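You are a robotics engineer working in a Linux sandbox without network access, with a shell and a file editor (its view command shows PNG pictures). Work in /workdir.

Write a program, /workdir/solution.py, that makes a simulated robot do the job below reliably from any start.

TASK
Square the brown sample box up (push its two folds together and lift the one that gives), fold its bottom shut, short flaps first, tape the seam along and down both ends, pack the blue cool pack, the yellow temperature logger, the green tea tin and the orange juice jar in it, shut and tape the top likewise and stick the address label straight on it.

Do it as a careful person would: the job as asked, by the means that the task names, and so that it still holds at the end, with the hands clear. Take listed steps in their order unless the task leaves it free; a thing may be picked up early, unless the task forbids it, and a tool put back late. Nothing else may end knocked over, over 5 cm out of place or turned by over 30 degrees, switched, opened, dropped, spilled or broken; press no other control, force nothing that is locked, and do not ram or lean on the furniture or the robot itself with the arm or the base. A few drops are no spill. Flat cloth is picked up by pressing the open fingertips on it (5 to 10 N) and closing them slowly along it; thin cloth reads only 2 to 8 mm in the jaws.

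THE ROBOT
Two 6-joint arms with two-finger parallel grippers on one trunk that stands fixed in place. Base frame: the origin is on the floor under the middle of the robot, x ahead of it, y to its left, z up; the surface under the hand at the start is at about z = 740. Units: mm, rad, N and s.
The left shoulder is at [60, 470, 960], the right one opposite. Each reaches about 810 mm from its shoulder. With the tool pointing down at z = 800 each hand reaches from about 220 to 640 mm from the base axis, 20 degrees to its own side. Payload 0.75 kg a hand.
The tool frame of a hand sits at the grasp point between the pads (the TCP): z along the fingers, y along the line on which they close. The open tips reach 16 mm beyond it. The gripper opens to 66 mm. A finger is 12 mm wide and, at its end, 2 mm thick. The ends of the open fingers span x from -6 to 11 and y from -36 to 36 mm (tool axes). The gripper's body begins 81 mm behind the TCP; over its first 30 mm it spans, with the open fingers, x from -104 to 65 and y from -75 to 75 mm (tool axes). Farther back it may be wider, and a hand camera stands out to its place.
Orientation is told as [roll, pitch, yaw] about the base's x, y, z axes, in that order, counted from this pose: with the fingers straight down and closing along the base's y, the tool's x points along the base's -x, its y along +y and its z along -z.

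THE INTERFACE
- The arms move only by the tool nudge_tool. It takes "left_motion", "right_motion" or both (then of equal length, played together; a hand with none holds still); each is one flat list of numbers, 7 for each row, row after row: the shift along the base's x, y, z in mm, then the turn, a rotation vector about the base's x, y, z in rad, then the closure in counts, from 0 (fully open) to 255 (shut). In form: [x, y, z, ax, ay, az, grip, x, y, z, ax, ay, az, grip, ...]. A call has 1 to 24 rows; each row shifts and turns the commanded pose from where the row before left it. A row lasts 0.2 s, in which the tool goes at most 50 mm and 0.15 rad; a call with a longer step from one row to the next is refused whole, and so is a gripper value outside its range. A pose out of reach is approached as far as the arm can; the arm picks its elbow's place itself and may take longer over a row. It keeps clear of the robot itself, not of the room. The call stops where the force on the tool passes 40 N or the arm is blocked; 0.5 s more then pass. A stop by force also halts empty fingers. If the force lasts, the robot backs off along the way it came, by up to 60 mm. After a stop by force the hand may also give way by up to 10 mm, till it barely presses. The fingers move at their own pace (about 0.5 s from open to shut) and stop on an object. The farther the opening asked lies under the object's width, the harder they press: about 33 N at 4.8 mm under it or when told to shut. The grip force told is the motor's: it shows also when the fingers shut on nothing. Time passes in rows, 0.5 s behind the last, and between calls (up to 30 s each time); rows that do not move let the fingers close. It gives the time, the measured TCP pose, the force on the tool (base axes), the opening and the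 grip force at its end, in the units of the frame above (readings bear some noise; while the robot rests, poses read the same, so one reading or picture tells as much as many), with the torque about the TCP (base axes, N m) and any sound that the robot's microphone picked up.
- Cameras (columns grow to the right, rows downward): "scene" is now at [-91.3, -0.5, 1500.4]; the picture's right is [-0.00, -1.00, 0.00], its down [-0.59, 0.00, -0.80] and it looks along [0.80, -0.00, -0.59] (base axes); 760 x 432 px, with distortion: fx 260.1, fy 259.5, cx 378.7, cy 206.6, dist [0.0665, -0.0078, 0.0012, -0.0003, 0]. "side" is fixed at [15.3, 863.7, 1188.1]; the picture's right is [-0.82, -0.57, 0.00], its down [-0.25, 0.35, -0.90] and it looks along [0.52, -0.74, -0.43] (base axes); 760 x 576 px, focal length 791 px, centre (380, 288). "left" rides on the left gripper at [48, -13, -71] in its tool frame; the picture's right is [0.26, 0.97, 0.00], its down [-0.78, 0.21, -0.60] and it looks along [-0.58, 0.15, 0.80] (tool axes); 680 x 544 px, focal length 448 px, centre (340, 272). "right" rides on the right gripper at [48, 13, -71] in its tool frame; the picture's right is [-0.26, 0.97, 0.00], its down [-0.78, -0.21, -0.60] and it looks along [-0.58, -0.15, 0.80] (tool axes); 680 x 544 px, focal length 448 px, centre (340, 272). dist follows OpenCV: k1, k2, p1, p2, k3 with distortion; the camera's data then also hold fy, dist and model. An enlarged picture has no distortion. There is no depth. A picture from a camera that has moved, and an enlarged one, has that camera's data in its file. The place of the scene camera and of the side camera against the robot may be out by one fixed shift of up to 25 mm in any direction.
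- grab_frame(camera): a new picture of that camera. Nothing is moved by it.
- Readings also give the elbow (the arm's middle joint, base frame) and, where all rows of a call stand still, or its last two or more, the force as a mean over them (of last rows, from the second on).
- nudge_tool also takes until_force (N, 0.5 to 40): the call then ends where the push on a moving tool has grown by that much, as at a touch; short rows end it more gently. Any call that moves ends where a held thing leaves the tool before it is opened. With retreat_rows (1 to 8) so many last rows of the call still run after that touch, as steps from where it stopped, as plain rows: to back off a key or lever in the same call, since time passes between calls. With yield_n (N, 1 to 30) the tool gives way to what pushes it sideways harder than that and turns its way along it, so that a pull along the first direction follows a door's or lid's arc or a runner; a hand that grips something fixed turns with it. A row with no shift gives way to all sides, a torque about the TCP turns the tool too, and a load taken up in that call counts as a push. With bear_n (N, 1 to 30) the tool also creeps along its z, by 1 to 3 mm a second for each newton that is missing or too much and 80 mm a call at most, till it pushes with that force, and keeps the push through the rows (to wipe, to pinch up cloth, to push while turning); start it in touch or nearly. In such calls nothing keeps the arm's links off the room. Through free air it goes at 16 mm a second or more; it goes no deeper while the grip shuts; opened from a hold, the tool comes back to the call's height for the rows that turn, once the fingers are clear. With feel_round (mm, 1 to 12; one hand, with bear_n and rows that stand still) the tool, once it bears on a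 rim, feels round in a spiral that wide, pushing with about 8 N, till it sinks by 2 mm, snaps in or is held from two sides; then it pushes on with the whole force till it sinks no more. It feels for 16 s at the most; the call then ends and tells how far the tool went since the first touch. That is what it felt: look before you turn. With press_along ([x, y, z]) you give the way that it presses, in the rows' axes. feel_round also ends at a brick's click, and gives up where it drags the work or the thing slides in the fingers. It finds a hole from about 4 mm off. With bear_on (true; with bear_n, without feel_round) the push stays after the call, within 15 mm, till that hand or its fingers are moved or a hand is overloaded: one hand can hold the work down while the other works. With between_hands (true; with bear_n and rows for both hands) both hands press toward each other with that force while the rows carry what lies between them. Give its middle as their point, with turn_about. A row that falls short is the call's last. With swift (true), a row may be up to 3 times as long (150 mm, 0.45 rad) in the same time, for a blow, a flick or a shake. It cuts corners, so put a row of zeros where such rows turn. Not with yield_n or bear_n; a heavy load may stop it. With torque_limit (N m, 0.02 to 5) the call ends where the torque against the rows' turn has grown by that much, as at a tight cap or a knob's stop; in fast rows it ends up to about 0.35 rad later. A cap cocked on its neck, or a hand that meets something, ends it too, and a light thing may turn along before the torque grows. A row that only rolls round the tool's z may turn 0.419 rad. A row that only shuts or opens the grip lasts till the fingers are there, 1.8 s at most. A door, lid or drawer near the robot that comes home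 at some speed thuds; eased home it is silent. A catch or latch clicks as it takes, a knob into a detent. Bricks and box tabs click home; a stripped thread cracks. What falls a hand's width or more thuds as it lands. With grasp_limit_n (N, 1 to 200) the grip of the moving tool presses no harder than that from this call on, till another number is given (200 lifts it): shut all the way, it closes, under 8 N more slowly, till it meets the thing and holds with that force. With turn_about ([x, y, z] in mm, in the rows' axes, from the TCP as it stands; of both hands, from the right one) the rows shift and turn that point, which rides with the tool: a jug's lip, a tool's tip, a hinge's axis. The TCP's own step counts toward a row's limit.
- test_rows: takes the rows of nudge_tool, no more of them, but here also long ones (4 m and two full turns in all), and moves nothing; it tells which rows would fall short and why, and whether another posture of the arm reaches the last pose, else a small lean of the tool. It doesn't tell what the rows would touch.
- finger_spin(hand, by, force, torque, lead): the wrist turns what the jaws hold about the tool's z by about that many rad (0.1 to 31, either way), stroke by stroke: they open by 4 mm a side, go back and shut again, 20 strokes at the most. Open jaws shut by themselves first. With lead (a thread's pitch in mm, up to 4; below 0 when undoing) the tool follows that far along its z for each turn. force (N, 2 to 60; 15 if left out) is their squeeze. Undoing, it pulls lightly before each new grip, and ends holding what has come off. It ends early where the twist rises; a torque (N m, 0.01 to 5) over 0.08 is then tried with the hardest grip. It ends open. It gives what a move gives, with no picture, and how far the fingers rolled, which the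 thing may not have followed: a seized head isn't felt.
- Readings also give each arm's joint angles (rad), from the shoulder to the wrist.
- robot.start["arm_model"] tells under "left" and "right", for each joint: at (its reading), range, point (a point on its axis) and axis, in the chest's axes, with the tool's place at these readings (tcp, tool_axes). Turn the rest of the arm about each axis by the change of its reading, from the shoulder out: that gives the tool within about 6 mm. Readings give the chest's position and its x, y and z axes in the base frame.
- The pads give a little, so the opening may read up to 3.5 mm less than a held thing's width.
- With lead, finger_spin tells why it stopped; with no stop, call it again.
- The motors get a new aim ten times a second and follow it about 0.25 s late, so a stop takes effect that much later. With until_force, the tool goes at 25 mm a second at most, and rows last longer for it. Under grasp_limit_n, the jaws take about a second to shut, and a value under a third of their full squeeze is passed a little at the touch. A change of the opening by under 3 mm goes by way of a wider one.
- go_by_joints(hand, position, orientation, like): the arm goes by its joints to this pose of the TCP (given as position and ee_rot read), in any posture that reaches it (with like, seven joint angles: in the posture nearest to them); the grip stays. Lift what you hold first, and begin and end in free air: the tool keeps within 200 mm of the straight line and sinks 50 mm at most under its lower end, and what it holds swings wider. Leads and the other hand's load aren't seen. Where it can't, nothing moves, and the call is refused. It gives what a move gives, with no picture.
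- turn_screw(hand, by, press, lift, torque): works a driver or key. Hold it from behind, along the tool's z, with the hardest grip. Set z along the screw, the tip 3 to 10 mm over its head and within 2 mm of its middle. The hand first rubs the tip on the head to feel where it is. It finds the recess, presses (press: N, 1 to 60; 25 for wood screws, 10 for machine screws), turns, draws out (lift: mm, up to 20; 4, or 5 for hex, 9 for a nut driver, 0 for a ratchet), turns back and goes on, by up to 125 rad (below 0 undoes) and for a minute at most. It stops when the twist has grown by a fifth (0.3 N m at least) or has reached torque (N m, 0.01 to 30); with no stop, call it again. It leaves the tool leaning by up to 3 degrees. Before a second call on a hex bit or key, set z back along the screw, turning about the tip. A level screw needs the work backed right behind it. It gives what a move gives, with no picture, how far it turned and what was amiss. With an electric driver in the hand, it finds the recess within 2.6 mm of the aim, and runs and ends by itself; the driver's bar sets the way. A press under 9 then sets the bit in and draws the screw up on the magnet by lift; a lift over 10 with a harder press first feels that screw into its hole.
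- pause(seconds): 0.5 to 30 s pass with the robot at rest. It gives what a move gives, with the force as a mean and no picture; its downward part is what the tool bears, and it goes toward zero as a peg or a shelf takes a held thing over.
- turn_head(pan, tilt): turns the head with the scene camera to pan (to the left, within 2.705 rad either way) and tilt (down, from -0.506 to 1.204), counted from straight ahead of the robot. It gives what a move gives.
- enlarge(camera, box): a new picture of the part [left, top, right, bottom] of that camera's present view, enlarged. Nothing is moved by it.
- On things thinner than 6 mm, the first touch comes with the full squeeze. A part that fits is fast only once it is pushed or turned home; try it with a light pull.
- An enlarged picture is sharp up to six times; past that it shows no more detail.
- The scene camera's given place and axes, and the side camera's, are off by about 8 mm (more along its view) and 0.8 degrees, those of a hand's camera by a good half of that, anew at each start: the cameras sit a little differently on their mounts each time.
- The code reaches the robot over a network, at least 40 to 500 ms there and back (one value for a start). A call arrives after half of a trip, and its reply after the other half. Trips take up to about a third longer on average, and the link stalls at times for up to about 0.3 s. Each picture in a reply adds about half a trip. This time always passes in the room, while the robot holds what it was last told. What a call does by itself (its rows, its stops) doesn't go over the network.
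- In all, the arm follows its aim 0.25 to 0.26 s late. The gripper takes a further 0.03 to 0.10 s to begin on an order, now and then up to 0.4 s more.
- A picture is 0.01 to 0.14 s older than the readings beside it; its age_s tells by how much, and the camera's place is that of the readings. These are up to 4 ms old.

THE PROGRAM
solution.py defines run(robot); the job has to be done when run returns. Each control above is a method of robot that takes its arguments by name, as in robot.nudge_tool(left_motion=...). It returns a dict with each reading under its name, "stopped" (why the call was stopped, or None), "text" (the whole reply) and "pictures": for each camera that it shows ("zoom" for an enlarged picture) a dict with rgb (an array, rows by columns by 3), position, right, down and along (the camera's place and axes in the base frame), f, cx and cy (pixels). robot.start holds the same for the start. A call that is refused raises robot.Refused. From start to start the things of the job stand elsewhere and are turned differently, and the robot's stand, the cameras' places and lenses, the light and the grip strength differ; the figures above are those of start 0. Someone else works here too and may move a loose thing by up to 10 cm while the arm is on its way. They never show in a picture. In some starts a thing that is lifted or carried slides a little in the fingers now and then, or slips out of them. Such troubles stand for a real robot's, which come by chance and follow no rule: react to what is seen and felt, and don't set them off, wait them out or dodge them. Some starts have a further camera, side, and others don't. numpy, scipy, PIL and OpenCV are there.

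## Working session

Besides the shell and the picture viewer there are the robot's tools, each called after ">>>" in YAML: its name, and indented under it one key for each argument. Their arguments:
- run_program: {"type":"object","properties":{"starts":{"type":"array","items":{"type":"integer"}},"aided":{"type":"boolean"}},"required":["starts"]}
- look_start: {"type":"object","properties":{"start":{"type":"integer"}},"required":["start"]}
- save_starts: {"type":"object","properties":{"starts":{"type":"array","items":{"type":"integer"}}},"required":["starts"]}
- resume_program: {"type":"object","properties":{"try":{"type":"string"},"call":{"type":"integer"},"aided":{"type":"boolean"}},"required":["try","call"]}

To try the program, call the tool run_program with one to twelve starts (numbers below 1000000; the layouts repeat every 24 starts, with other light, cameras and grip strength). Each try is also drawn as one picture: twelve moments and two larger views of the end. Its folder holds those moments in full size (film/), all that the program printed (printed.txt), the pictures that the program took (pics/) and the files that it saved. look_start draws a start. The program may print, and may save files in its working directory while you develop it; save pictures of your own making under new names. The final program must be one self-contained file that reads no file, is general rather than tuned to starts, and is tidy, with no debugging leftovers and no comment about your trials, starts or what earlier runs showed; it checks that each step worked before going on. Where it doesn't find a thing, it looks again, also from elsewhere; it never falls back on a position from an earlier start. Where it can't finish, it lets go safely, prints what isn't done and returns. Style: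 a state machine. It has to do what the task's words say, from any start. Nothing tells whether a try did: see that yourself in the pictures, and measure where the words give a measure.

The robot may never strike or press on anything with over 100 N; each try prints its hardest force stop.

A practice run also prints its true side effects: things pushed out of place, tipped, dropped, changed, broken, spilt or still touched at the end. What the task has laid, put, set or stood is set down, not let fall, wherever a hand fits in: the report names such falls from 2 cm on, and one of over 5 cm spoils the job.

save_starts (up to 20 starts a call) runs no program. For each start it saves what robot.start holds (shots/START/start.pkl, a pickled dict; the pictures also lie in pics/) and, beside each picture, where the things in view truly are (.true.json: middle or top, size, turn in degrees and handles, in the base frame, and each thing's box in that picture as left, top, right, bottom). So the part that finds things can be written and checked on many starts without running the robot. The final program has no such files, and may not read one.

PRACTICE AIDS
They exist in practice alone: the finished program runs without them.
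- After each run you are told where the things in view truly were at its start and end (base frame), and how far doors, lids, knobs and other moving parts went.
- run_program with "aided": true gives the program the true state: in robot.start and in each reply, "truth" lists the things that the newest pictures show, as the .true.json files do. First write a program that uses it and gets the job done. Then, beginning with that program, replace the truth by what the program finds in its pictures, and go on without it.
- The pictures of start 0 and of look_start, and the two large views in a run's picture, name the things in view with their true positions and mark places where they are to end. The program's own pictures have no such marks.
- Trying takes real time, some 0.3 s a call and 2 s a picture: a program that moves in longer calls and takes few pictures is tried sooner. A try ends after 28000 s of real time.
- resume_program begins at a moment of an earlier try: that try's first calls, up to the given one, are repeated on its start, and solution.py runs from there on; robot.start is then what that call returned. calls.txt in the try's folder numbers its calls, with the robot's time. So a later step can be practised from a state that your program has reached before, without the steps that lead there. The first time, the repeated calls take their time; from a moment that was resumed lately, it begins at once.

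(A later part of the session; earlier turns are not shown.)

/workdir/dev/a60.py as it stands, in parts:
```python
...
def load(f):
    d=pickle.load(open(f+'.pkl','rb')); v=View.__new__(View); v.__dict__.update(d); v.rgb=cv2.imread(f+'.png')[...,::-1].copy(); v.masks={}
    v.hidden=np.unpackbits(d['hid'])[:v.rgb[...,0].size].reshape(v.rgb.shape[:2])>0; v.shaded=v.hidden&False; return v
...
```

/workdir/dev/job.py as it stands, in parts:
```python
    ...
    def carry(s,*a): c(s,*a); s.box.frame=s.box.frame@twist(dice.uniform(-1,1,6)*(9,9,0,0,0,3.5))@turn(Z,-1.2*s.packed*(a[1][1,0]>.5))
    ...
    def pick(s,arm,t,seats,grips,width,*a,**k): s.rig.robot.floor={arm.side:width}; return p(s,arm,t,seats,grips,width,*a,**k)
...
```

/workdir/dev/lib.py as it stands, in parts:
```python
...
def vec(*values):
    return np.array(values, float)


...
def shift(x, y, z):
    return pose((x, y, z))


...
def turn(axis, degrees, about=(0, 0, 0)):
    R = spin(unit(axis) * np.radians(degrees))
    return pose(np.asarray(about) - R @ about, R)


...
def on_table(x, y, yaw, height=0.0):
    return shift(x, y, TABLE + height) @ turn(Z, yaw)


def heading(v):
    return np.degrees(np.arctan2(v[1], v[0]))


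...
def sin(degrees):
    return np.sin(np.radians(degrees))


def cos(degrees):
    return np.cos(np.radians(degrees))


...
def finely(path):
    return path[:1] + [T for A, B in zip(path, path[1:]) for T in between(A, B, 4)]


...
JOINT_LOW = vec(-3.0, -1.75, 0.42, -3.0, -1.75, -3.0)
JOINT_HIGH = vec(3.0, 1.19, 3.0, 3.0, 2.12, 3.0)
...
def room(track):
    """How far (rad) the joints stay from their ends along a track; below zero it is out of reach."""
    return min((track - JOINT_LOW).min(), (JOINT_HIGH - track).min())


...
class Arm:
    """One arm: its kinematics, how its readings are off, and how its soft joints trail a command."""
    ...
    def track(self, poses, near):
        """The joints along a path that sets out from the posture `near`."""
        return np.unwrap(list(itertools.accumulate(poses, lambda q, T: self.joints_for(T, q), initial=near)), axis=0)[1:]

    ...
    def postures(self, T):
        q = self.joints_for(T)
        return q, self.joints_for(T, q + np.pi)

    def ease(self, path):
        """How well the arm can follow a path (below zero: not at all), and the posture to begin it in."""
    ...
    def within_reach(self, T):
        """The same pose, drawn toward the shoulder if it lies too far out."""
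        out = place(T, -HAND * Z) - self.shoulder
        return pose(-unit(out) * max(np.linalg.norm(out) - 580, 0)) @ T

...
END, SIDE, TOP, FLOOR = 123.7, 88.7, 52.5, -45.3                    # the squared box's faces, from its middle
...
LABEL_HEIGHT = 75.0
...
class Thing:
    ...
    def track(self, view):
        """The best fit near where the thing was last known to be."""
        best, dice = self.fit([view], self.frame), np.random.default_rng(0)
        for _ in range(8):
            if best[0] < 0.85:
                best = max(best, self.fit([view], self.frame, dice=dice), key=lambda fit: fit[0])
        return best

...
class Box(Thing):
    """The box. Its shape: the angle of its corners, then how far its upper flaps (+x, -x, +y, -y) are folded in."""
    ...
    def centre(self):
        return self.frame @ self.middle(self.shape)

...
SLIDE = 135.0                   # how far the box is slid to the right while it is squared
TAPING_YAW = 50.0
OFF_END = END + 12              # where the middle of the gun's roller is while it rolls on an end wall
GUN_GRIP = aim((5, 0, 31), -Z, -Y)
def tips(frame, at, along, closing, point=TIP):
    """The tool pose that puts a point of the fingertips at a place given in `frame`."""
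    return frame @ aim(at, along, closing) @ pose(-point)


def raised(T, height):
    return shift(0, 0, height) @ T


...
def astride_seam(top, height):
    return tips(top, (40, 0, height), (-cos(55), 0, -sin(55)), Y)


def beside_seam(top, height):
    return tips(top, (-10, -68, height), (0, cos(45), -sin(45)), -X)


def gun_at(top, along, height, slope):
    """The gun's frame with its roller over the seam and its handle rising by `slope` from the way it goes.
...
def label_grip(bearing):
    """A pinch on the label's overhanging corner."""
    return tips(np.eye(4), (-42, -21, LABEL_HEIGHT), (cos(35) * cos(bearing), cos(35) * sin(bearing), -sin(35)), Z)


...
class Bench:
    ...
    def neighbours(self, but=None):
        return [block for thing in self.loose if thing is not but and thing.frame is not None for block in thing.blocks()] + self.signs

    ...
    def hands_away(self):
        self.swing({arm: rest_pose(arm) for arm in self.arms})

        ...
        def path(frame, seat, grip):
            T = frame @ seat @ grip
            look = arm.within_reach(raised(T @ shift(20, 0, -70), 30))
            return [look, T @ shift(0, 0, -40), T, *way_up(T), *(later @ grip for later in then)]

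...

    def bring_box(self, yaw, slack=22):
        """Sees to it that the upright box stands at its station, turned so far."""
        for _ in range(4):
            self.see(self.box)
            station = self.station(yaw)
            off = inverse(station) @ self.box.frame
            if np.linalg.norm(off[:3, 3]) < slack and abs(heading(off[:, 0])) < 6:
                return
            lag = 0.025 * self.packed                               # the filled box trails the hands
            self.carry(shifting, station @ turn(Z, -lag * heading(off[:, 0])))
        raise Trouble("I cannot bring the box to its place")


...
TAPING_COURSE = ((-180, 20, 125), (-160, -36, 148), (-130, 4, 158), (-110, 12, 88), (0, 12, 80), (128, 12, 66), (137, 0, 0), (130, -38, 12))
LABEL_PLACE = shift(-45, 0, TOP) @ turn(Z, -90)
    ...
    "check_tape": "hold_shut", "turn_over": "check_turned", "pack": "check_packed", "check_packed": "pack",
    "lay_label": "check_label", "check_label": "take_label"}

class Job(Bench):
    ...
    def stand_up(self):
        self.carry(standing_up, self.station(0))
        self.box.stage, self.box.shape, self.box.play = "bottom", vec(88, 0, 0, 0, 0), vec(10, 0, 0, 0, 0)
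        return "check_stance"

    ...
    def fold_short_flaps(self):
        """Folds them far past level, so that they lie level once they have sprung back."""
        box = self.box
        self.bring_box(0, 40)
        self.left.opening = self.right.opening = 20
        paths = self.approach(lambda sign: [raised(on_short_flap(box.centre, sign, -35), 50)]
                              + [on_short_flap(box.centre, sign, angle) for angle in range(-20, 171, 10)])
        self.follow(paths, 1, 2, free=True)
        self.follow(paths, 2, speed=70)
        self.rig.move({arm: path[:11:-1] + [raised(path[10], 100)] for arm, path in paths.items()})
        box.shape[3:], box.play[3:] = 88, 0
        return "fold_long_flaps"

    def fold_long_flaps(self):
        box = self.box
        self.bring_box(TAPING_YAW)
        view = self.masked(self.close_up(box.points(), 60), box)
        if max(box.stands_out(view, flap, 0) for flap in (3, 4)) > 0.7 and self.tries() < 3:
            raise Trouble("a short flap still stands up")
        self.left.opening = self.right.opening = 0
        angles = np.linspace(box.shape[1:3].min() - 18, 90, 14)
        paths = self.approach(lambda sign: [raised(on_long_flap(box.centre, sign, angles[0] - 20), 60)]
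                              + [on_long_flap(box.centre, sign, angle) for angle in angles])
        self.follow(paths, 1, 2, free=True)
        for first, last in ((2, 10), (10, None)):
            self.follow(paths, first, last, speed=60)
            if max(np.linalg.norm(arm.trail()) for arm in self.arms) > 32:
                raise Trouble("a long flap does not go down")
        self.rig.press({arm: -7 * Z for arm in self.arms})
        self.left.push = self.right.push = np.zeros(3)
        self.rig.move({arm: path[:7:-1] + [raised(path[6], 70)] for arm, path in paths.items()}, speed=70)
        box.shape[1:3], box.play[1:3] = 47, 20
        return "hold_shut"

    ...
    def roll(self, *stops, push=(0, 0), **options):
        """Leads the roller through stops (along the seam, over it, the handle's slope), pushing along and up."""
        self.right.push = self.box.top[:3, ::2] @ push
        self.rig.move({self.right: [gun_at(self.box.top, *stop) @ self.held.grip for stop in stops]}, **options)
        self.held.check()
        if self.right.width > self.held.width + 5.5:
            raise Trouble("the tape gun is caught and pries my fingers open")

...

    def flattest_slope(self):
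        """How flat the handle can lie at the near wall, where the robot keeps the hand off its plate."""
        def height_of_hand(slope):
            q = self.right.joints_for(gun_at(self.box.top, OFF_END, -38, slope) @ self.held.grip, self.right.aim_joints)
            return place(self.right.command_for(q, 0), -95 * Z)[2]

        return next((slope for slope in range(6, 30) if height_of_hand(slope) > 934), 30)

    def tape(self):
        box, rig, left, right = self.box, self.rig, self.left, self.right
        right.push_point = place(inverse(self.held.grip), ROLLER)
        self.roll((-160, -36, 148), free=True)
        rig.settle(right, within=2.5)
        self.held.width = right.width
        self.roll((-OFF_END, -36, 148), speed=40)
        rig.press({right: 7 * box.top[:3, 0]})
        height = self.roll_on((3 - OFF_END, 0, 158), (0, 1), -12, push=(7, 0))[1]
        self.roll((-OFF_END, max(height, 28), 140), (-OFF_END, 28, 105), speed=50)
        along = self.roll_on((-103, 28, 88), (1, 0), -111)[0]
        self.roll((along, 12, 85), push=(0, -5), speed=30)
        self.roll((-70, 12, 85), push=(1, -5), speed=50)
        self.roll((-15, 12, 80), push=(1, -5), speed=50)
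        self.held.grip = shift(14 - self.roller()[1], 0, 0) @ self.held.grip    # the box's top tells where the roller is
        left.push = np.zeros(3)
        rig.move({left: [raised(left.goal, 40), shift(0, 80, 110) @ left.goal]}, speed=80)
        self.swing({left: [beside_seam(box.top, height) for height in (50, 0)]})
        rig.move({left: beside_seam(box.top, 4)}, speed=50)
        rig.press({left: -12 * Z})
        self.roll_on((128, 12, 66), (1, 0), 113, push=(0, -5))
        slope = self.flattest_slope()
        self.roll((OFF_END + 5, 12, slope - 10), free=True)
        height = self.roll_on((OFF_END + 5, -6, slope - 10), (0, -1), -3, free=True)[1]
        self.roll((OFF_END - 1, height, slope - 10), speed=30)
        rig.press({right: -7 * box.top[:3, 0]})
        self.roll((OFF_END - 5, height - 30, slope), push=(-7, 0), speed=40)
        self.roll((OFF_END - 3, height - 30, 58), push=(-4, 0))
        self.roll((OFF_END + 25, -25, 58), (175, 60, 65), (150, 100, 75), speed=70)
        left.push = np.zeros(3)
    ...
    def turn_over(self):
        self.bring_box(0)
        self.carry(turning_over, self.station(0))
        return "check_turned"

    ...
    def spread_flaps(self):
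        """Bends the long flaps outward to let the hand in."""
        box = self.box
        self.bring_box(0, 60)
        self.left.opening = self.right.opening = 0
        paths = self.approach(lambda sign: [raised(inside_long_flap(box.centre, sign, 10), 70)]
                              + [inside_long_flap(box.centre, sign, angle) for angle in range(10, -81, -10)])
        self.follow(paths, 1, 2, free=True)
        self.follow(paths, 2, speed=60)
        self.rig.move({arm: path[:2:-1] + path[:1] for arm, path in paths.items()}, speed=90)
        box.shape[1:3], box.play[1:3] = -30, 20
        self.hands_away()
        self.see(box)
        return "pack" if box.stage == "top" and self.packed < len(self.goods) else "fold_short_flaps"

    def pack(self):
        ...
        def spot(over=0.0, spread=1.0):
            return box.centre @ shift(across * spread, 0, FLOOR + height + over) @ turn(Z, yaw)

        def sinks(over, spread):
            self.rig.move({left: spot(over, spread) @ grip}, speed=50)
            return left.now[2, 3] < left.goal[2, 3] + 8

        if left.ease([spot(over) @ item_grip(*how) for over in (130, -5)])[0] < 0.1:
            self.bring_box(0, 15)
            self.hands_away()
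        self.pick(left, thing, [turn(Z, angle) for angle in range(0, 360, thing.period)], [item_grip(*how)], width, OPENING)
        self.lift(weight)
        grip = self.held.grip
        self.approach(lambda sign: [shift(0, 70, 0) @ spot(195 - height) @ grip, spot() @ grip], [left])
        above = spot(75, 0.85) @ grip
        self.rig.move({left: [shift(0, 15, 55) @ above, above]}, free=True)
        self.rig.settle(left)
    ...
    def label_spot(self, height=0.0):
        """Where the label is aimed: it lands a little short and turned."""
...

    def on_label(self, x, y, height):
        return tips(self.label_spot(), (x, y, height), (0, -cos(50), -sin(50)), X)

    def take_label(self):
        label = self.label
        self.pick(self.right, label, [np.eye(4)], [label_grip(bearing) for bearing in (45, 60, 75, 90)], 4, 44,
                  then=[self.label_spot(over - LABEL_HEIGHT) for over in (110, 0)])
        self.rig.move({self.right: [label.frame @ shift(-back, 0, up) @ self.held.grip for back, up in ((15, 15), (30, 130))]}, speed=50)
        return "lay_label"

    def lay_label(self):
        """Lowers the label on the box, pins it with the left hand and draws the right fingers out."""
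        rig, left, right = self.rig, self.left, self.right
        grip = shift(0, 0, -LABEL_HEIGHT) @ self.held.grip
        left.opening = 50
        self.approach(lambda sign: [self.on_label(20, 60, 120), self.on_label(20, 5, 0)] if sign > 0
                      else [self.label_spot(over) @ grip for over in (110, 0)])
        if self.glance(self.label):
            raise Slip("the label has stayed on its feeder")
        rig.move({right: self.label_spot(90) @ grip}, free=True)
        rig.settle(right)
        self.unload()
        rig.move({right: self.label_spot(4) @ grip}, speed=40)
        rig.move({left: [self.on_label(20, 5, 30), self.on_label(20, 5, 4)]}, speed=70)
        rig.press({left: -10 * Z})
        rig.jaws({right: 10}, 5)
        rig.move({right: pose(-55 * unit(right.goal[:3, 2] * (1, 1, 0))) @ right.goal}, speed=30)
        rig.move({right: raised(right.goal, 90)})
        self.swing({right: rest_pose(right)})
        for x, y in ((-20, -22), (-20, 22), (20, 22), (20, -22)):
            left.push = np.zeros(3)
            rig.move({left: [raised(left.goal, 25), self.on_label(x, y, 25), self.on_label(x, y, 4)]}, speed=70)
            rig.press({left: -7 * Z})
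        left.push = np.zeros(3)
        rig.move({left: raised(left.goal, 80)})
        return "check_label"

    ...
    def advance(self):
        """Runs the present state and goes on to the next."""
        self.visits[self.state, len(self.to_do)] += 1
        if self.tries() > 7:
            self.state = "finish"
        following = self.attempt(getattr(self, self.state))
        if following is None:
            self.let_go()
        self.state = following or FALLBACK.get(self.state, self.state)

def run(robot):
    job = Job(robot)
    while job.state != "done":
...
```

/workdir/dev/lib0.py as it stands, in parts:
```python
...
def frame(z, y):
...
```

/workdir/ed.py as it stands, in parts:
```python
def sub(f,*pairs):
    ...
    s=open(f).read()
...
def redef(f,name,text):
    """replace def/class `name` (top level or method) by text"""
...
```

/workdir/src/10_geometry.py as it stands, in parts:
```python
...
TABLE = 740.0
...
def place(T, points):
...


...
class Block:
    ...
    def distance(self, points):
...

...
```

```bash
cd /workdir && sed -n 1,290p src/50_things.py
```

```text
# ---------------------------------------------------------------- finding things

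COLOURS = {                     # hue from and to, saturations at which it begins to count and counts fully, least value
    "card": (14, 48, 0.1, 0.36, 0.08), "orange": (14, 44, 0.45, 0.58, 0.12), "red": (-25, 12, 0.33, 0.48, 0.1),
    "yellow": (40, 72, 0.25, 0.4, 0.2), "green": (90, 172, 0.17, 0.32, 0.08), "blue": (185, 228, 0.3, 0.46, 0.1)}
ON_TABLE, IN_HAND = (60, 60, 0, 0, 0, 25), (15, 2, 3, 0, 10, 0)     # how far a thing may lie off its guess
END, SIDE, TOP, FLOOR = 123.7, 88.7, 52.5, -45.3                    # the squared box's faces, from its middle
LONG_HINGE, SHORT_HINGE = (87.0, 50.5), (122.0, 46.7)               # how far out and how far up
ROLL, ROLLER = vec(82, 26.3, 30), vec(182.5, -36.3, 30)             # in the tape gun's frame
LABEL_HEIGHT = 75.0


def colour_mask(view, colour):
    """How much each pixel has of this colour, from zero to one."""
    if colour not in view.masks:
        hue, saturation, value = hsv(cv2.GaussianBlur(view.rgb, (0, 0), 0.7))
        if colour == "white":
            pale = saturation < 0.3
            view.masks[colour] = pale & (value > np.mean(np.percentile(value * pale, (55, 99.9))))
        else:
            first, last, faint, full, least = COLOURS[colour]
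            view.masks[colour] = ((hue > first) & (hue < last) & (value > least)) * np.clip((saturation - faint) / (full - faint), 0, 1)
    return view.masks[colour] * np.float32(~(view.hidden | view.shaded))


def tape_contrast(view, face, places):
    """How much redder than the card a strip along a face's x axis is at both its edges, at these places."""
    def contrast(x):
        red, green, blue = np.log(view.plan(face @ shift(x, 0, 0), 3, 48, 1).mean(0) + 4).T
        redness = np.convolve(2 * red - green - blue, np.ones(7) / 7, "same")
        return max(min(redness[middle + 17 * side] - redness[middle + 31 * side] for side in (1, -1)) for middle in range(34, 63))

    return vec(*map(contrast, places))


def spot_signs(view):
    """Blocks for the wide white signs that lean at the back of the table."""
    plan = view.plan(on_table(740, 0, 0), 220, 600, 4, colour_mask(view, "white"))
    patches = cv2.morphologyEx(np.uint8(plan.T > 0.5), cv2.MORPH_CLOSE, np.ones((5, 5)))
    signs = []
    for contour in cv2.findContours(patches, cv2.RETR_EXTERNAL, cv2.CHAIN_APPROX_SIMPLE)[0]:
        corners = cv2.approxPolyDP(cv2.convexHull(contour), 4, True)[:, 0] * 4 + (520, -600)
        for a, b in zip(corners, np.roll(corners, -1, axis=0)):
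            if a[1] - b[1] > 250:
                foot = on_table(*(a + b) / 2, heading(a - b) - 90)
                signs.append(Block(foot @ turn(Y, 30) @ shift(50, 0, 150), (50, np.linalg.norm(a - b) / 2, 150)))
    return signs


def brick(xs, ys, zs, rounded=0.0):
    corners = np.array(list(itertools.product(xs, ys, zs)), float)
    inward = np.sign(corners.mean(0) - corners) * rounded * 0.6
    return np.vstack([corners + inward * (1 - axis) for axis in (X, Y, Z)]) if rounded else corners


def drum(radius, zs, x=0.0, y=0.0):
    return np.array([(x + radius * cos(a), y + radius * sin(a), z) for z in zs for a in range(0, 360, 15)])


class Outline:
    """Points on the visible outline of a thing's parts, and where their colours end in a picture."""

    def __init__(self, view, colours, parts, reach):
        points = np.vstack(parts)
        pixels = view.project(points)
        self.view, self.scale = view, view.focal[0] / max(place(inverse(view.pose), points)[:, 2].mean(), 60)
        spacing = max(2.5, np.ptp(np.clip(pixels, 0, 700), axis=0).sum() / 110)
        drawn, starts, rows = np.zeros(view.rgb.shape[:2], np.uint8), np.cumsum([0, *map(len, parts)]), []
        for i in sorted(range(len(parts)), key=lambda i: -np.linalg.norm(parts[i].mean(0) - view.eye)):
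            label = 1 + colours.index(colours[i])
            order = starts[i] + paint(drawn, pixels[starts[i]:starts[i + 1]], label)
            order = np.r_[order, order[0]]
            round_it = np.r_[0, np.cumsum(np.linalg.norm(np.diff(pixels[order], axis=0), axis=1))]
            share, side = np.modf(np.interp(np.arange(0.5, min(round_it[-1], 9000), spacing), round_it, range(len(order))))
            rows.append(np.column_stack([order[side.astype(int)], order[side.astype(int) + 1], share, 0 * share + label]))
        first, second, share, label = np.vstack(rows).T
        self.first, self.second, self.share = first.astype(int), second.astype(int), share[:, None]
        tangent = pixels[self.second] - pixels[self.first]
        self.normal = tangent[:, ::-1] * (1, -1) / (np.linalg.norm(tangent, axis=1, keepdims=True) + 1e-9)
        spots = self.spots(points)

        def beside(image, offset, outside):
            return ndimage.map_coordinates(image, (spots + offset * self.normal).T[::-1], order=0, cval=outside)

        covered = np.uint8(view.hidden | view.shaded)
        within = beside(drawn, -1.5, 255)
        rim = ((within == label) | (within == 255)) & (beside(drawn, 2, 0) != label) & (beside(drawn, 4, 0) != label)
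        clear = beside(covered, -2, 1) + beside(covered, 2, 1) == 0
        self.found, self.good = spots.copy(), np.zeros(len(spots), bool)
        for colour in set(colours):
            chosen = rim & clear & (label == 1 + colours.index(colour))
            self.search(colour_mask(view, colour), covered, chosen, max(reach * self.scale, 2.5))
        self.seen, self.unseen = (rim & clear).sum(), (rim & ~clear).sum()

    def spots(self, points):
        pixels = self.view.project(points)
        return pixels[self.first] * (1 - self.share) + pixels[self.second] * self.share

    def search(self, mask, covered, chosen, reach):
        """Moves the chosen points to where the colour falls off most steeply."""
        pitch = reach / 20
        width = max(8, round(2.5 / pitch))
        offsets = np.arange(-20 - width, 21 + width) * pitch
        lines = self.found[chosen, None] + self.normal[chosen, None] * offsets[:, None]
        sums, unseen = np.cumsum(sample(mask, lines), axis=1), np.cumsum(sample(covered, lines, 1), axis=1)
        fall = (2 * sums[:, width:-width] - sums[:, :-2 * width] - sums[:, 2 * width:]
                - unseen[:, 2 * width:] + unseen[:, width:-width]) / width
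        offsets = offsets[width:-width] + pitch / 2
        best = (fall - 0.25 * np.abs(offsets) / reach).argmax(1)
        self.found[chosen] += self.normal[chosen] * offsets[best, None]
        self.good[chosen] = fall[np.arange(len(best)), best] > 0.25

    def misses(self, points):
        return ((self.spots(points) - self.found) * self.normal).sum(1)[self.good] / self.scale


class Thing:
    """Convex coloured parts in a frame that rests on the table. The first part is the one that catches the eye."""

    reaches = (16, 10, 6, 4)    # how far from the outline its edges are looked for, round by round

    def __init__(self, name, period, *parts):
        self.name, self.period = name, period
        self.colours, self.solids = map(list, zip(*parts))
        self.frame = None
        self.way_home = None    # the poses it went through when it was lifted from its place
        self.astray = False     # whether it has got out of its place through the robot
        self.shape = self.play = np.zeros(0)

    def parts(self, shape):
        return self.solids

    def points(self):
        return place(self.frame, np.vstack(self.parts(self.shape)))

    def off(self, frame):
        """How far the thing lies from a frame: its shift in mm and its turn in degrees, added up."""
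        moved = inverse(frame) @ self.frame
        return np.linalg.norm(moved[:2, 3]) + abs(wrap(heading(moved[:, 0]), self.period)) * self.period / 360

    def blocks(self):
        return [Block(self.frame @ pose((part.min(0) + part.max(0)) / 2), np.ptp(part, axis=0) / 2) for part in self.parts(self.shape)]

    def fit(self, views, guess, freedom=ON_TABLE, reaches=None, dice=None, doubt=0.0):
        """Gives the share of the outline that agrees with the pictures, the frame and the shape that fit best.

        Of the hidden outline, the share `doubt` counts as not agreeing.
        """
        spread, reaches = np.r_[freedom, self.play], reaches or self.reaches
        free = np.eye(len(spread))[:, spread > 0]
        values = np.zeros(free.shape[1]) if dice is None else dice.normal(0, np.r_[spread[:6] / 4, self.play]) @ free

        def state(v):
            return guess @ twist((free @ v)[:6]), self.shape + (free @ v)[6:]

        def misses(v):
            frame, shape = state(v)
            points = place(frame, np.vstack(self.parts(shape)))
            return np.concatenate([outline.misses(points) for outline in outlines])

        for reach in reaches:
            frame, shape = state(values)
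            outlines = [Outline(view, self.colours, [place(frame, part) for part in self.parts(shape)], reach) for view in views]
            values = robust_fit(misses, values, spread[spread > 0], max(reach / 4, 0.8), rounds=2)
        agreed = (np.abs(misses(values)) < max(2.5, reaches[-1] / 3)).sum()
        seen, unseen = np.sum([(outline.seen, outline.unseen) for outline in outlines], axis=0)
        return (agreed / max(seen + doubt * unseen, 0.35 * (seen + unseen), 1), *state(values))

    def track(self, view):
        """The best fit near where the thing was last known to be."""
        best, dice = self.fit([view], self.frame), np.random.default_rng(0)
        for _ in range(8):
            if best[0] < 0.85:
                best = max(best, self.fit([view], self.frame, dice=dice), key=lambda fit: fit[0])
        return best

    def spot(self, view):
        """Tries the thing on every patch of its colour; gives the best fit."""
        def likelihood(fit):
            turned = 0 if self.frame is None else wrap(heading(fit[1][:, 0]) - heading(self.frame[:, 0]), self.period)
            return fit[0] - abs(turned) / 600

        middle = self.parts(self.shape)[0].mean(0)
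        area = np.prod(np.ptp(self.parts(self.shape)[0], axis=0)[:2])
        mask = cv2.morphologyEx(np.uint8(colour_mask(view, self.colours[0]) > 0.6), cv2.MORPH_CLOSE, np.ones((3, 3)))
        _, _, stats, centres = cv2.connectedComponentsWithStats(mask)
        fits = []
        for pixels, at in zip(stats[1:, 4], view.at_height(centres[1:], TABLE + middle[2])):
            size = pixels * (np.linalg.norm(at - view.eye) / view.focal[0]) ** 2 / area
            if 0.15 < size < 6 and 120 < at[0] < 850 and abs(at[1]) < 780:
                fits += [self.fit([view], on_table(*at[:2], yaw) @ shift(*-middle[:2], 0), reaches=[*area ** 0.5 * vec(0.45, 0.2)], doubt=0.4)
                         for yaw in range(0, self.period, 30)]
        fits = sorted(fits, key=lambda fit: -fit[0])[:4]
        return max([self.fit([view], fit[1], doubt=0.4) for fit in fits], key=likelihood, default=(0.0, None, None))


class Box(Thing):
    """The box. Its shape: the angle of its corners, then how far its upper flaps (+x, -x, +y, -y) are folded in."""

    reaches = (40, 22, 12, 6, 4)

    def __init__(self):
        super().__init__("box", 180, *[("card", None)] * 5)
        self.stage = "lying"
        self.shape, self.play = vec(2, 0, 0, 0, 0), np.zeros(5)

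    def middle(self, shape):
        """The box's own axes in its frame: x across, y along it, z toward the end that is worked on."""
        if self.stage == "lying":
            return shift(0, -WIDTH / 2 * cos(shape[0]), SIDE + WIDTH / 2 * (sin(shape[0]) - 1)) @ turn(Y, -90)
        return shift(0, 0, HALF_TUBE if self.stage == "bottom" else TOP)

    @property
    def centre(self):
        return self.frame @ self.middle(self.shape)

    @property
    def top(self):
        """Axes on the shut upper end: x along the seam, the way the tape is laid."""
        return self.centre @ shift(0, 0, TOP) @ turn(Z, 90)

    def end_wall(self, angle):
        """Axes on the end wall where the tape ends (0) or begins (180): x runs down it."""
        return self.top @ turn(Z, angle) @ shift(END, 0, 0) @ turn(Y, 90)

    def parts(self, shape):
        across = sin(shape[0]) * X - cos(shape[0]) * Y
        walls = [(s * WIDTH / 2 * across, s * Y, LENGTH / 2, LONG_HINGE[1]) for s in (1, -1)]
        walls += [(s * LENGTH / 2 * Y, -s * across, WIDTH / 2, SHORT_HINGE[1]) for s in (1, -1)]
        tube, flaps = [], []
        for (middle, along, half, up), angle in zip(walls, shape[1:]):
            outward = vec(along[1], -along[0], 0)
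            way, face = cos(angle) * Z - sin(angle) * outward, sin(angle) * Z + cos(angle) * outward
            tube += [middle + (SIDE - WIDTH / 2) * outward + end * along + z * Z
                     for end in (-half, half) for z in (-TOP if self.stage == "top" else -up - FLAP, up)]
            flaps.append([middle + 2 * outward + up * Z + CARD / 2 * face + length * way + end * along
                          for length in (-2, FLAP) for end in (3 - half, half - 3)])
        return [place(self.middle(shape), part) for part in [tube] + flaps]

    def spot(self, view):
        fits, known = [], self.shape
        for self.shape in [vec(angle, 0, 0, 0, 0) for angle in (2, 45, 88)] if self.stage == "lying" else [known]:
            fits.append(super().spot(view))
        self.shape = known
        return max(fits, key=lambda fit: fit[0])

    def stands_out(self, view, flap, angle):
        """Whether card is seen where a flap would show beside the box if it stood at this angle."""
        outlines = np.zeros((2, *view.rgb.shape[:2]), np.uint8)
        for image, shape in zip(outlines, (self.shape, np.where(np.arange(5) == flap, angle, self.shape))):
            for part in self.parts(shape):
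                paint(image, view.project(place(self.frame, part)), 1)
        beside = (outlines[1] > cv2.dilate(outlines[0], np.ones((5, 5), np.uint8))) & ~view.hidden & ~view.shaded
        return colour_mask(view, "card")[beside].sum() / max(beside.sum(), 150)

    def blocks(self):
        points = np.vstack(self.parts(self.shape))
        return [Block(self.frame @ pose((points.min(0) + points.max(0)) / 2), np.ptp(points, axis=0) / 2)]


class Label(Thing):
    """The label on its feeder; its -x end overhangs."""

    def __init__(self):
        super().__init__("address label", 180, ("white", brick((-57, 57), (-38, 38), (LABEL_HEIGHT,) * 2)))

    def blocks(self):
        return [Block(self.frame @ shift(26, 0, LABEL_HEIGHT / 2), (57, 62, LABEL_HEIGHT / 2))]


def tape_gun():
    """The gun as it lies on its side; its frame is under the place where it is gripped, x toward its nose."""
    return Thing("tape gun", 360, ("red", drum(37, (54, 56), *ROLL[:2])), ("red", drum(37, (4, 6), *ROLL[:2])),
                 ("orange", drum(54, (5, 55), *ROLL[:2])), gun_handle())


def gun_handle():
    return "red", brick((-108, 16), (-10.6, 10.6), (12, 47), 6)


def goods():
    return [Thing("cool pack", 180, ("blue", brick((-55, 55), (-27, 27), (0, 24), 5))),
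            Thing("temperature logger", 180, ("yellow", brick((-37.5, 37.5), (-20, 20), (0, 20), 4))),
            Thing("tea tin", 30, ("green", drum(27, (0, 40)))),
            Thing("juice jar", 90, ("orange", brick((-22, 22), (-22, 22), (0, 46), 6)), ("white", drum(17, (48, 61))))]
```

```bash
cd /workdir && python3 - <<'E'
from ed import *
sub(55,"return tips(top, (-10, -68, height), (0, cos(45), -sin(45)), -X)","return tips(top @ shift(-10, -68, height) @ turn(Z, 14), (0, 0, 0), (0, cos(45), -sin(45)), -X)")
E
./b dev/job.py; cat > dev/a61.py <<'E'
import sys; sys.path.insert(0,'/workdir/dev')
from lib import *
import pickle
np.set_printoptions(precision=2,suppress=True,linewidth=200)
st=pickle.load(open('/workdir/shots/3/start.pkl','rb')); L,R=Arm('left',st),Arm('right',st)
for stage in('bottom','top'):
  for yaw in (46,50,54,58):
    print(stage,yaw)
    for x in (350,375,400):
        row=[]
        for y in (-55,-30,0,25,55):
            b=Box(); b.stage=stage; b.shape=vec(90,90,90,90,90); b.frame=on_table(x,y,yaw)
            p=[gun_at(b.top,*s)@GUN_GRIP for s in TAPING_COURSE]
            e,q=R.ease(p); t=R.track(finely(p),q); m=np.minimum(t-JOINT_LOW,JOINT_HIGH-t); i,j=np.unravel_index(m.argmin(),m.shape)
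            row.append('R%5.2f q%d@%2d%% w%.2f L%5.2f %5.2f'%(e,j,100*i/len(t),abs(t[:,4]).min(),L.ease([beside_seam(b.top,h) for h in(50,0)])[0],L.ease([astride_seam(b.top,h) for h in(110,0)])[0]))
        print(x,' | '.join(row))
E
python3 dev/a61.py; ./dry.py 14 | cut -c1-250
```

```text
bottom 46
350 R 0.20 q5@82% w0.49 L 0.24  0.24 | R 0.13 q5@82% w0.49 L 0.25  0.24 | R 0.02 q5@82% w0.47 L 0.25  0.24 | R-0.16 q5@82% w0.46 L 0.25  0.23 | R-0.45 q5@82% w0.44 L 0.25  0.19
375 R 0.21 q5@82% w0.49 L 0.14  0.23 | R 0.14 q5@82% w0.47 L 0.24  0.22 | R 0.02 q5@82% w0.46 L 0.25  0.20 | R-0.15 q5@82% w0.44 L 0.25  0.17 | R-0.47 q5@82% w0.41 L 0.25  0.13
400 R 0.22 q5@82% w0.47 L-0.22  0.18 | R 0.14 q5@82% w0.46 L 0.06  0.17 | R 0.03 q5@82% w0.44 L 0.25  0.14 | R-0.15 q5@82% w0.42 L 0.25  0.11 | R-0.49 q5@82% w0.39 L 0.25  0.07
bottom 50
350 R 0.22 q5@82% w0.49 L 0.25  0.24 | R 0.21 q5@82% w0.48 L 0.25  0.24 | R 0.11 q5@82% w0.46 L 0.25  0.24 | R 0.01 q5@82% w0.45 L 0.25  0.24 | R-0.23 q5@82% w0.42 L 0.25  0.24
375 R 0.22 q5@82% w0.48 L 0.24  0.24 | R 0.22 q5@82% w0.47 L 0.25  0.24 | R 0.12 q5@82% w0.45 L 0.25  0.24 | R 0.02 q5@82% w0.43 L 0.25  0.24 | R-0.22 q5@82% w0.40 L 0.25  0.23
400 R 0.22 q5@82% w0.47 L 0.07  0.23 | R 0.22 q5@82% w0.45 L 0.24  0.24 | R 0.13 q5@82% w0.43 L 0.25  0.24 | R 0.02 q5@82% w0.41 L 0.25  0.21 | R-0.22 q5@82% w0.38 L 0.25  0.17
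bottom 54
350 R 0.22 q5@82% w0.49 L 0.25  0.24 | R 0.22 q5@82% w0.48 L 0.25  0.24 | R 0.20 q5@82% w0.46 L 0.25  0.24 | R 0.11 q5@82% w0.44 L 0.25  0.24 | R-0.03 q5@82% w0.41 L 0.25  0.24
375 R 0.22 q1@13% w0.48 L 0.25  0.24 | R 0.22 q5@82% w0.46 L 0.25  0.24 | R 0.22 q5@82% w0.44 L 0.25  0.24 | R 0.13 q5@82% w0.42 L 0.25  0.24 | R-0.02 q5@82% w0.39 L 0.25  0.24
400 R 0.22 q1@13% w0.47 L 0.24  0.24 | R 0.22 q1@13% w0.45 L 0.25  0.24 | R 0.21 q5@82% w0.43 L 0.25  0.24 | R 0.14 q5@82% w0.40 L 0.25  0.24 | R-0.01 q5@82% w0.37 L 0.25  0.24
bottom 58
350 R 0.22 q1@13% w0.49 L 0.25  0.24 | R 0.22 q1@13% w0.48 L 0.25  0.24 | R 0.22 q5@82% w0.45 L 0.25  0.24 | R 0.21 q5@82% w0.43 L 0.25  0.24 | R 0.10 q5@82% w0.40 L 0.25  0.24
375 R 0.22 q1@13% w0.48 L 0.25  0.24 | R 0.22 q1@13% w0.47 L 0.25  0.24 | R 0.22 q1@13% w0.45 L 0.25  0.24 | R 0.21 q5@82% w0.42 L 0.25  0.24 | R 0.11 q5@82% w0.38 L 0.25  0.24
400 R 0.22 q1@13% w0.48 L 0.25  0.24 | R 0.22 q1@13% w0.46 L 0.25  0.24 | R 0.22 q1@13% w0.43 L 0.25  0.24 | R 0.21 q1@13% w0.41 L 0.25  0.24 | R 0.13 q5@82% w0.37 L 0.25  0.24
top 46
350 R 0.22 q1@82% w0.80 L 0.24  0.23 | R 0.18 q1@82% w0.78 L 0.24  0.21 | R 0.10 q1@82% w0.75 L 0.24  0.18 | R 0.00 q1@82% w0.73 L 0.25  0.15 | R-0.28 q5@82% w0.70 L 0.25  0.12
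375 R 0.22 q1@82% w0.78 L 0.19  0.23 | R 0.19 q1@82% w0.76 L 0.24  0.20 | R 0.11 q1@82% w0.73 L 0.24  0.17 | R 0.01 q1@82% w0.70 L 0.25  0.15 | R-0.29 q5@82% w0.67 L 0.25  0.12
400 R 0.23 q1@82% w0.76 L 0.09  0.23 | R 0.20 q1@82% w0.73 L 0.17  0.21 | R 0.11 q1@82% w0.70 L 0.23  0.17 | R 0.02 q1@82% w0.67 L 0.24  0.15 | R-0.31 q5@82% w0.63 L 0.25  0.12
top 50
350 R 0.22 q1@82% w0.79 L 0.24  0.24 | R 0.23 q1@82% w0.77 L 0.24  0.23 | R 0.17 q1@82% w0.74 L 0.25  0.20 | R 0.10 q1@82% w0.71 L 0.25  0.18 | R-0.04 q1@82% w0.68 L 0.25  0.15
375 R 0.22 q1@13% w0.77 L 0.24  0.24 | R 0.23 q1@82% w0.75 L 0.24  0.23 | R 0.18 q1@82% w0.72 L 0.24  0.20 | R 0.11 q1@82% w0.69 L 0.25  0.17 | R-0.02 q1@82% w0.65 L 0.25  0.15
400 R 0.22 q1@13% w0.75 L 0.17  0.23 | R 0.22 q1@13% w0.72 L 0.22  0.23 | R 0.18 q1@82% w0.69 L 0.24  0.20 | R 0.11 q1@82% w0.66 L 0.25  0.17 | R-0.01 q1@82% w0.62 L 0.25  0.14
top 54
350 R 0.22 q1@13% w0.79 L 0.24  0.24 | R 0.23 q1@13% w0.77 L 0.24  0.24 | R 0.23 q1@82% w0.73 L 0.25  0.23 | R 0.17 q1@82% w0.70 L 0.25  0.21 | R 0.08 q1@82% w0.66 L 0.25  0.19
375 R 0.22 q1@13% w0.77 L 0.24  0.24 | R 0.21 q1@13% w0.74 L 0.24  0.24 | R 0.20 q1@13% w0.71 L 0.25  0.23 | R 0.18 q1@82% w0.68 L 0.25  0.20 | R 0.09 q1@82% w0.64 L 0.25  0.17
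400 R 0.17 q1@13% w0.76 L 0.22  0.23 | R 0.17 q1@13% w0.72 L 0.24  0.24 | R 0.16 q1@13% w0.69 L 0.24  0.22 | R 0.15 q1@13% w0.65 L 0.25  0.20 | R 0.10 q1@82% w0.61 L 0.25  0.17
top 58
350 R 0.21 q1@13% w0.79 L 0.24  0.24 | R 0.21 q1@13% w0.76 L 0.25  0.24 | R 0.20 q1@13% w0.73 L 0.25  0.24 | R 0.19 q1@13% w0.70 L 0.25  0.24 | R 0.16 q1@82% w0.66 L 0.25  0.22
375 R 0.17 q1@13% w0.78 L 0.24  0.24 | R 0.17 q1@13% w0.75 L 0.24  0.24 | R 0.15 q1@13% w0.71 L 0.25  0.24 | R 0.14 q1@13% w0.68 L 0.25  0.23 | R 0.12 q1@13% w0.63 L 0.25  0.21
400 R 0.12 q1@13% w0.76 L 0.24  0.24 | R 0.12 q1@13% w0.73 L 0.24  0.24 | R 0.10 q1@13% w0.69 L 0.25  0.24 | R 0.09 q1@13% w0.65 L 0.25  0.23 | R 0.06 q1@13% w0.61 L 0.25  0.20
  q5=-3.32 at 48/53 pick/pick/finds_in_place/swing/swing [357.  55.  49.]
101 Trouble in take_gun: the right arm does not reach
EXC too many troubles
ended in hold_shut bottom call 105
dry ok 105 calls 190 s
```

```bash
cd /workdir && python3 - <<'E'
from ed import *
sub(55,"TAPING_YAW = 50.0\n","")
redef(60,'station','''
    def station(self, slanted=False):
        """A place for the upright box that both hands reach and that has room round it. For taping it stands aslant."""
        def merit(at):
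            free = min((block.distance(vec(*at, TABLE + 10)) for block in self.neighbours()), default=300)
            return min(free, 185) + min(at[0] - self.table_edge - SIDE, 0) - 0.3 * np.linalg.norm(at - best)

        packing = self.box.stage == "top" and self.packed < len(self.goods)
        best = vec(366, 40) if packing else vec(356, -30) if slanted else vec(376, 10)
        x, y = max(itertools.product(range(356, 397, 10), range(-50, 51, 10)), key=merit)
        return on_table(x, y, slanted * np.interp(y, (-30, 50), (51, 62)))
''')
sub(60,'''def bring_box(self, yaw, slack=22):
        """Sees to it that the upright box stands at its station, turned so far."""''','''def bring_box(self, slack=22, slanted=False):
        """Sees to it that the upright box stands at its station."""''',
"station = self.station(yaw)","station = self.station(slanted)",
"self.carry(standing_up, self.station(0))","self.carry(standing_up, self.station())",
"self.bring_box(0, 40)","self.bring_box(40)","self.bring_box(TAPING_YAW)","self.bring_box(slanted=True)",
"self.bring_box(0)\n        self.carry(turning_over, self.station(0))","self.bring_box()\n        self.carry(turning_over, self.station())",
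"self.bring_box(0, 60)","self.bring_box(60)","self.bring_box(0, 15)","self.bring_box(15)",
'''    def flattest_slope(self):
''','''    def first_slope(self):
        """How flat the handle can lie at the far wall, where a sign may stand behind it."""
        def room_behind(slope):
            butt = place(gun_at(self.box.top, -160, -36, slope), (-108, 0, 30))
            return min((sign.distance(butt) for sign in self.signs), default=100)

        return next((slope for slope in range(148, 124, -2) if room_behind(slope) > 35), 124)

    def last_slope(self):
''',"slope = self.flattest_slope()","slope = self.last_slope()",
'''        self.roll((-160, -36, 148), free=True)''','''        slope = self.first_slope()
        self.roll((-160, -36, slope), free=True)''',
"self.roll((-OFF_END, -36, 148), speed=40)","self.roll((-OFF_END, -36, slope), speed=40)",
"(3 - OFF_END, 0, 158)","(3 - OFF_END, 0, slope + 10)","max(height, 28), 140)","max(height, 28), slope - 8)",
"FALLBACK.get(self.state, self.state)\n\ndef run","FALLBACK.get(self.state, self.state)\n\n\ndef run",
'"check_label": "take_label"}','"check_label": "take_label", "finish": "done"}')
E
./b dev/job.py; ./dryall
```

```text
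0 jumps 4 q2=0.20 at 0/5 lay_label/approach/finds_in_place/swing/swing [390. -25. 50.] 417 Trouble in lay_label: the left arm does not reach EXC too many troubles ended in check_label top call 419 dry ok 419 calls 747 s
2 jumps 2 q2=0.20 at 0/5 lay_label/approach/finds_in_place/swing/swing [392. -30. 54.] 418 Trouble in lay_label: the left arm does not reach EXC too many troubles ended in check_label top call 420 dry ok 420 calls 749 s
4 jumps 4 q2=0.20 at 0/5 lay_label/approach/finds_in_place/swing/swing [403. -32. 49.] 427 Trouble in lay_label: the left arm does not reach EXC too many troubles ended in check_label top call 429 dry ok 429 calls 762 s
6 jumps 4 q2=0.20 at 0/5 lay_label/approach/finds_in_place/swing/swing [388. -27. 50.] 415 Trouble in lay_label: the left arm does not reach EXC too many troubles ended in check_label top call 417 dry ok 417 calls 748 s
11 jumps 4 q2=0.20 at 0/5 lay_label/approach/finds_in_place/swing/swing [389. -34. 52.] 419 Trouble in lay_label: the left arm does not reach EXC too many troubles ended in check_label top call 421 dry ok 421 calls 766 s
14 jumps 3 q5=3.96 at 0/2 _z/attempt/g/lay_label/move [356. 55. 61.] 422 Trouble in lay_label: the right arm does not reach EXC too many troubles ended in check_label top call 424 dry ok 424 calls 771 s
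17 jumps 4 q2=0.20 at 0/5 lay_label/approach/finds_in_place/swing/swing [386. -26. 49.] 399 Trouble in lay_label: the left arm does not reach EXC too many troubles ended in check_label top call 401 dry ok 401 calls 730 s
```

```bash
cd /workdir && python3 - <<'E'
from ed import *
sub(60,"return tips(self.label_spot(), (x, y, height), (0, -cos(50), -sin(50)), X)","return tips(self.label_spot() @ shift(x, y, height) @ turn(Z, 20), (0, 0, 0), (0, -cos(52), -sin(52)), X)",
"[self.on_label(20, 60, 120), self.on_label(20, 5, 0)]","[self.on_label(-10, 55, 120), self.on_label(20, 5, 0)]")
E
./b dev/job.py; cat > dev/a62.py <<'E'
import sys; sys.path.insert(0,'/workdir/dev')
from lib import *
import pickle,glob,json
np.set_printoptions(precision=2,suppress=True,linewidth=200)
st=pickle.load(open('/workdir/shots/3/start.pkl','rb')); L,R=Arm('left',st),Arm('right',st)
for x in (356,396):
  for y in (-50,-25,0,25,55):
    b=Box(); b.stage='top'; b.shape=vec(90,90,90,90,90); b.frame=on_table(x,y,np.interp(y,(-30,50),(51,62))); row=[]
    for be in (30,45,60,75,90):
        p=[b.centre@LABEL_PLACE@shift(0,0,o-LABEL_HEIGHT)@label_grip(be) for o in(110,0)]; s=''
        for q in R.postures(p[0]):
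            t=R.track(finely(p),q); s+=' %5.2f'%room(t)
        row.append(s+' w%.2f'%abs(t[:,4]).min())
    print(x,y,' |'.join(row))
for s in range(24):
    x=[t for f in glob.glob(f'/workdir/shots/{s}/pics/*.true.json') for t in json.load(open(f))['things'] if t['name'].endswith('address label')]
    if not x: continue
    x=x[0]; F=on_table(*x['centre'][:2],x['yaw']+90); row=[]
    for be in (30,45,60,75,90):
        T=F@label_grip(be); p=[R.within_reach(raised(T @ shift(20, 0, -70), 30)),T,raised(T,110)]; r=''
        for q in R.postures(p[0]):
            t=R.track(finely(p),q); r+=' %5.2f'%room(t)
        row.append(r+' w%.2f'%abs(t[:,4]).min())
    print(s,np.r_[F[:2,3],heading(F[:,0])].round(),' |'.join(row))
E
python3 dev/a62.py
```

```text
356 -50   0.30  0.42 w1.18 |  0.24  0.66 w0.97 |  0.18  0.82 w0.78 |  0.13  0.70 w0.53 |  0.17  0.62 w0.22
356 -25   0.26  0.41 w1.20 |  0.21  0.65 w0.98 |  0.15  0.77 w0.78 |  0.09  0.78 w0.53 |  0.10  0.70 w0.22
356 0   0.22  0.44 w1.17 |  0.16  0.66 w0.95 |  0.10  0.75 w0.73 |  0.04  0.81 w0.48 |  0.05  0.77 w0.17
356 25   0.17  0.48 w1.14 |  0.11  0.63 w0.91 |  0.05  0.72 w0.68 | -0.02  0.78 w0.42 | -0.07  0.81 w0.11
356 55   0.10  0.48 w1.12 |  0.05  0.60 w0.87 | -0.02  0.68 w0.63 | -0.11  0.74 w0.36 | -1.59  0.76 w0.06
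396 -50   0.24  0.49 w1.13 |  0.19  0.71 w0.91 |  0.13  0.80 w0.71 |  0.08  0.75 w0.44 |  0.13  0.69 w0.12
396 -25   0.21  0.47 w1.15 |  0.15  0.67 w0.92 |  0.09  0.75 w0.71 |  0.04  0.81 w0.45 |  0.07  0.77 w0.13
396 0   0.16  0.50 w1.12 |  0.11  0.64 w0.89 |  0.05  0.73 w0.66 | -0.02  0.78 w0.39 | -0.06  0.81 w0.08
396 25   0.11  0.51 w1.09 |  0.06  0.62 w0.85 | -0.01  0.70 w0.61 | -0.10  0.75 w0.34 |  0.50 -0.44 w0.03
396 55   0.05  0.47 w1.06 | -0.01  0.58 w0.81 | -0.09  0.66 w0.57 | -1.04  0.71 w0.28 |  0.72 -0.77 w0.04
0 [ 561. -421.   24.]   0.61  0.29 w0.93 |  0.52  0.32 w1.13 |  0.41  0.23 w1.35 |  0.28 -0.03 w1.58 |  0.09 -0.28 w1.82
1 [ 440. -403.   -2.]   0.13  0.13 w0.56 |  0.30  0.30 w0.82 |  0.51  0.49 w0.95 |  0.73  0.48 w1.08 |  0.68  0.32 w1.22
2 [ 394. -546.    9.]   0.56  0.53 w1.02 |  0.75  0.38 w1.15 |  0.60  0.23 w1.29 |  0.46  0.09 w1.42 |  0.31 -0.06 w1.56
3 [ 410. -390.    0.]   0.05  0.05 w0.58 |  0.23  0.23 w0.84 |  0.44  0.44 w0.96 |  0.64  0.47 w1.07 |  0.69  0.32 w1.20
4 [ 562. -473.   -7.]   0.55  0.32 w0.56 |  0.70  0.30 w0.79 |  0.62  0.32 w0.97 |  0.52  0.35 w1.17 |  0.42  0.19 w1.38
5 [ 485. -493.   19.]   0.71  0.43 w1.00 |  0.63  0.41 w1.16 |  0.54  0.21 w1.34 |  0.38  0.01 w1.52 |  0.17 -0.20 w1.70
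6 [ 420. -567.   -4.]   0.45  0.45 w0.92 |  0.66  0.52 w1.04 |  0.70  0.36 w1.18 |  0.57  0.20 w1.33 |  0.40  0.03 w1.48
7 [ 384. -498.    7.]   0.36  0.36 w0.96 |  0.56  0.47 w1.06 |  0.70  0.33 w1.18 |  0.57  0.20 w1.31 |  0.43  0.06 w1.43
8 [ 407. -496.   35.]   0.71  0.35 w1.19 |  0.56  0.19 w1.33 |  0.40  0.03 w1.48 |  0.25 -0.12 w1.62 |  0.10 -0.27 w1.74
9 [ 454. -576.   33.]   0.55  0.24 w1.31 |  0.41  0.04 w1.49 |  0.21 -0.16 w1.67 | -0.01 -0.38 w1.84 | -0.13 -0.50 w1.99
10 [ 436. -540.    0.]   0.46  0.46 w0.91 |  0.68  0.52 w1.03 |  0.69  0.37 w1.18 |  0.57  0.20 w1.33 |  0.40  0.03 w1.49
11 [ 510. -390.    0.]   0.36  0.36 w0.52 |  0.53  0.37 w0.77 |  0.72  0.39 w0.94 |  0.63  0.43 w1.10 |  0.54  0.28 w1.29
12 [ 489. -531.   -7.]   0.44  0.40 w0.75 |  0.65  0.42 w0.92 |  0.68  0.46 w1.07 |  0.59  0.32 w1.24 |  0.49  0.12 w1.42
13 [ 490. -492.   32.]   0.61  0.43 w1.15 |  0.52  0.22 w1.34 |  0.38  0.01 w1.53 |  0.16 -0.21 w1.71 | -0.06 -0.43 w1.89
14 [ 345. -342.  -28.]   0.10  0.10 w0.80 | -0.06 -0.06 w0.41 | -0.14 -0.14 w0.03 | -0.05 -0.05 w0.66 |  0.14  0.14 w0.90
15 [ 397. -409.  -24.]  -0.04 -0.04 w0.20 | -0.06 -0.06 w0.36 |  0.07  0.07 w0.73 |  0.26  0.26 w0.91 |  0.47  0.47 w1.00
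16 [ 554. -466.   17.]   0.64  0.30 w0.91 |  0.55  0.33 w1.10 |  0.45  0.27 w1.31 |  0.33  0.02 w1.53 |  0.12 -0.25 w1.76
17 [ 499. -524.   -4.]   0.49  0.39 w0.78 |  0.71  0.41 w0.93 |  0.65  0.45 w1.10 |  0.56  0.29 w1.28 |  0.45  0.08 w1.46
18 [ 366. -494.  -21.]  -0.10 -0.10 w0.61 |  0.08  0.08 w0.88 |  0.27  0.27 w0.96 |  0.45  0.45 w1.04 |  0.62  0.34 w1.15
19 [ 373. -418.   27.]   0.44  0.44 w1.00 |  0.62  0.41 w1.11 |  0.65  0.28 w1.23 |  0.51  0.14 w1.36 |  0.38  0.01 w1.48
20 [ 410. -540.    0.]   0.41  0.41 w0.94 |  0.63  0.50 w1.05 |  0.72  0.35 w1.18 |  0.57  0.20 w1.32 |  0.42  0.05 w1.46
21 [ 519. -567.    7.]   0.67  0.35 w0.95 |  0.58  0.39 w1.13 |  0.48  0.24 w1.33 |  0.37  0.01 w1.54 |  0.13 -0.24 w1.74
22 [ 454. -512.   20.]   0.73  0.49 w1.05 |  0.65  0.35 w1.20 |  0.54  0.17 w1.37 |  0.35 -0.02 w1.54 |  0.17 -0.20 w1.69
23 [ 448. -493.   -2.]   0.32  0.32 w0.81 |  0.53  0.48 w0.95 |  0.75  0.48 w1.08 |  0.67  0.31 w1.23 |  0.52  0.15 w1.38
```

```bash
cd /workdir && python3 - <<'E'
from ed import *
sub(60,'''        label = self.label
        self.pick(''','''        label = self.label
        if heading(self.box.frame[:, 0]) > 57:          # the right wrist would be straight over the box
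            self.carry(shifting, on_table(*self.box.frame[:2, 3], 46))
            self.hands_away()
        self.pick(''')
E
./b dev/job.py; ./dryall; ./dry.py 0 | cut -c1-200
```

```text
JUMP fold_long_flaps right [ 0.9  0.1  2.2  0.3 -0.4 -1.4] [ 0.8  0.2  2.2 -0.2 -0.4 -1. ]
The parcel is done.
ended in done top call 448
dry ok 448 calls 796 s
```

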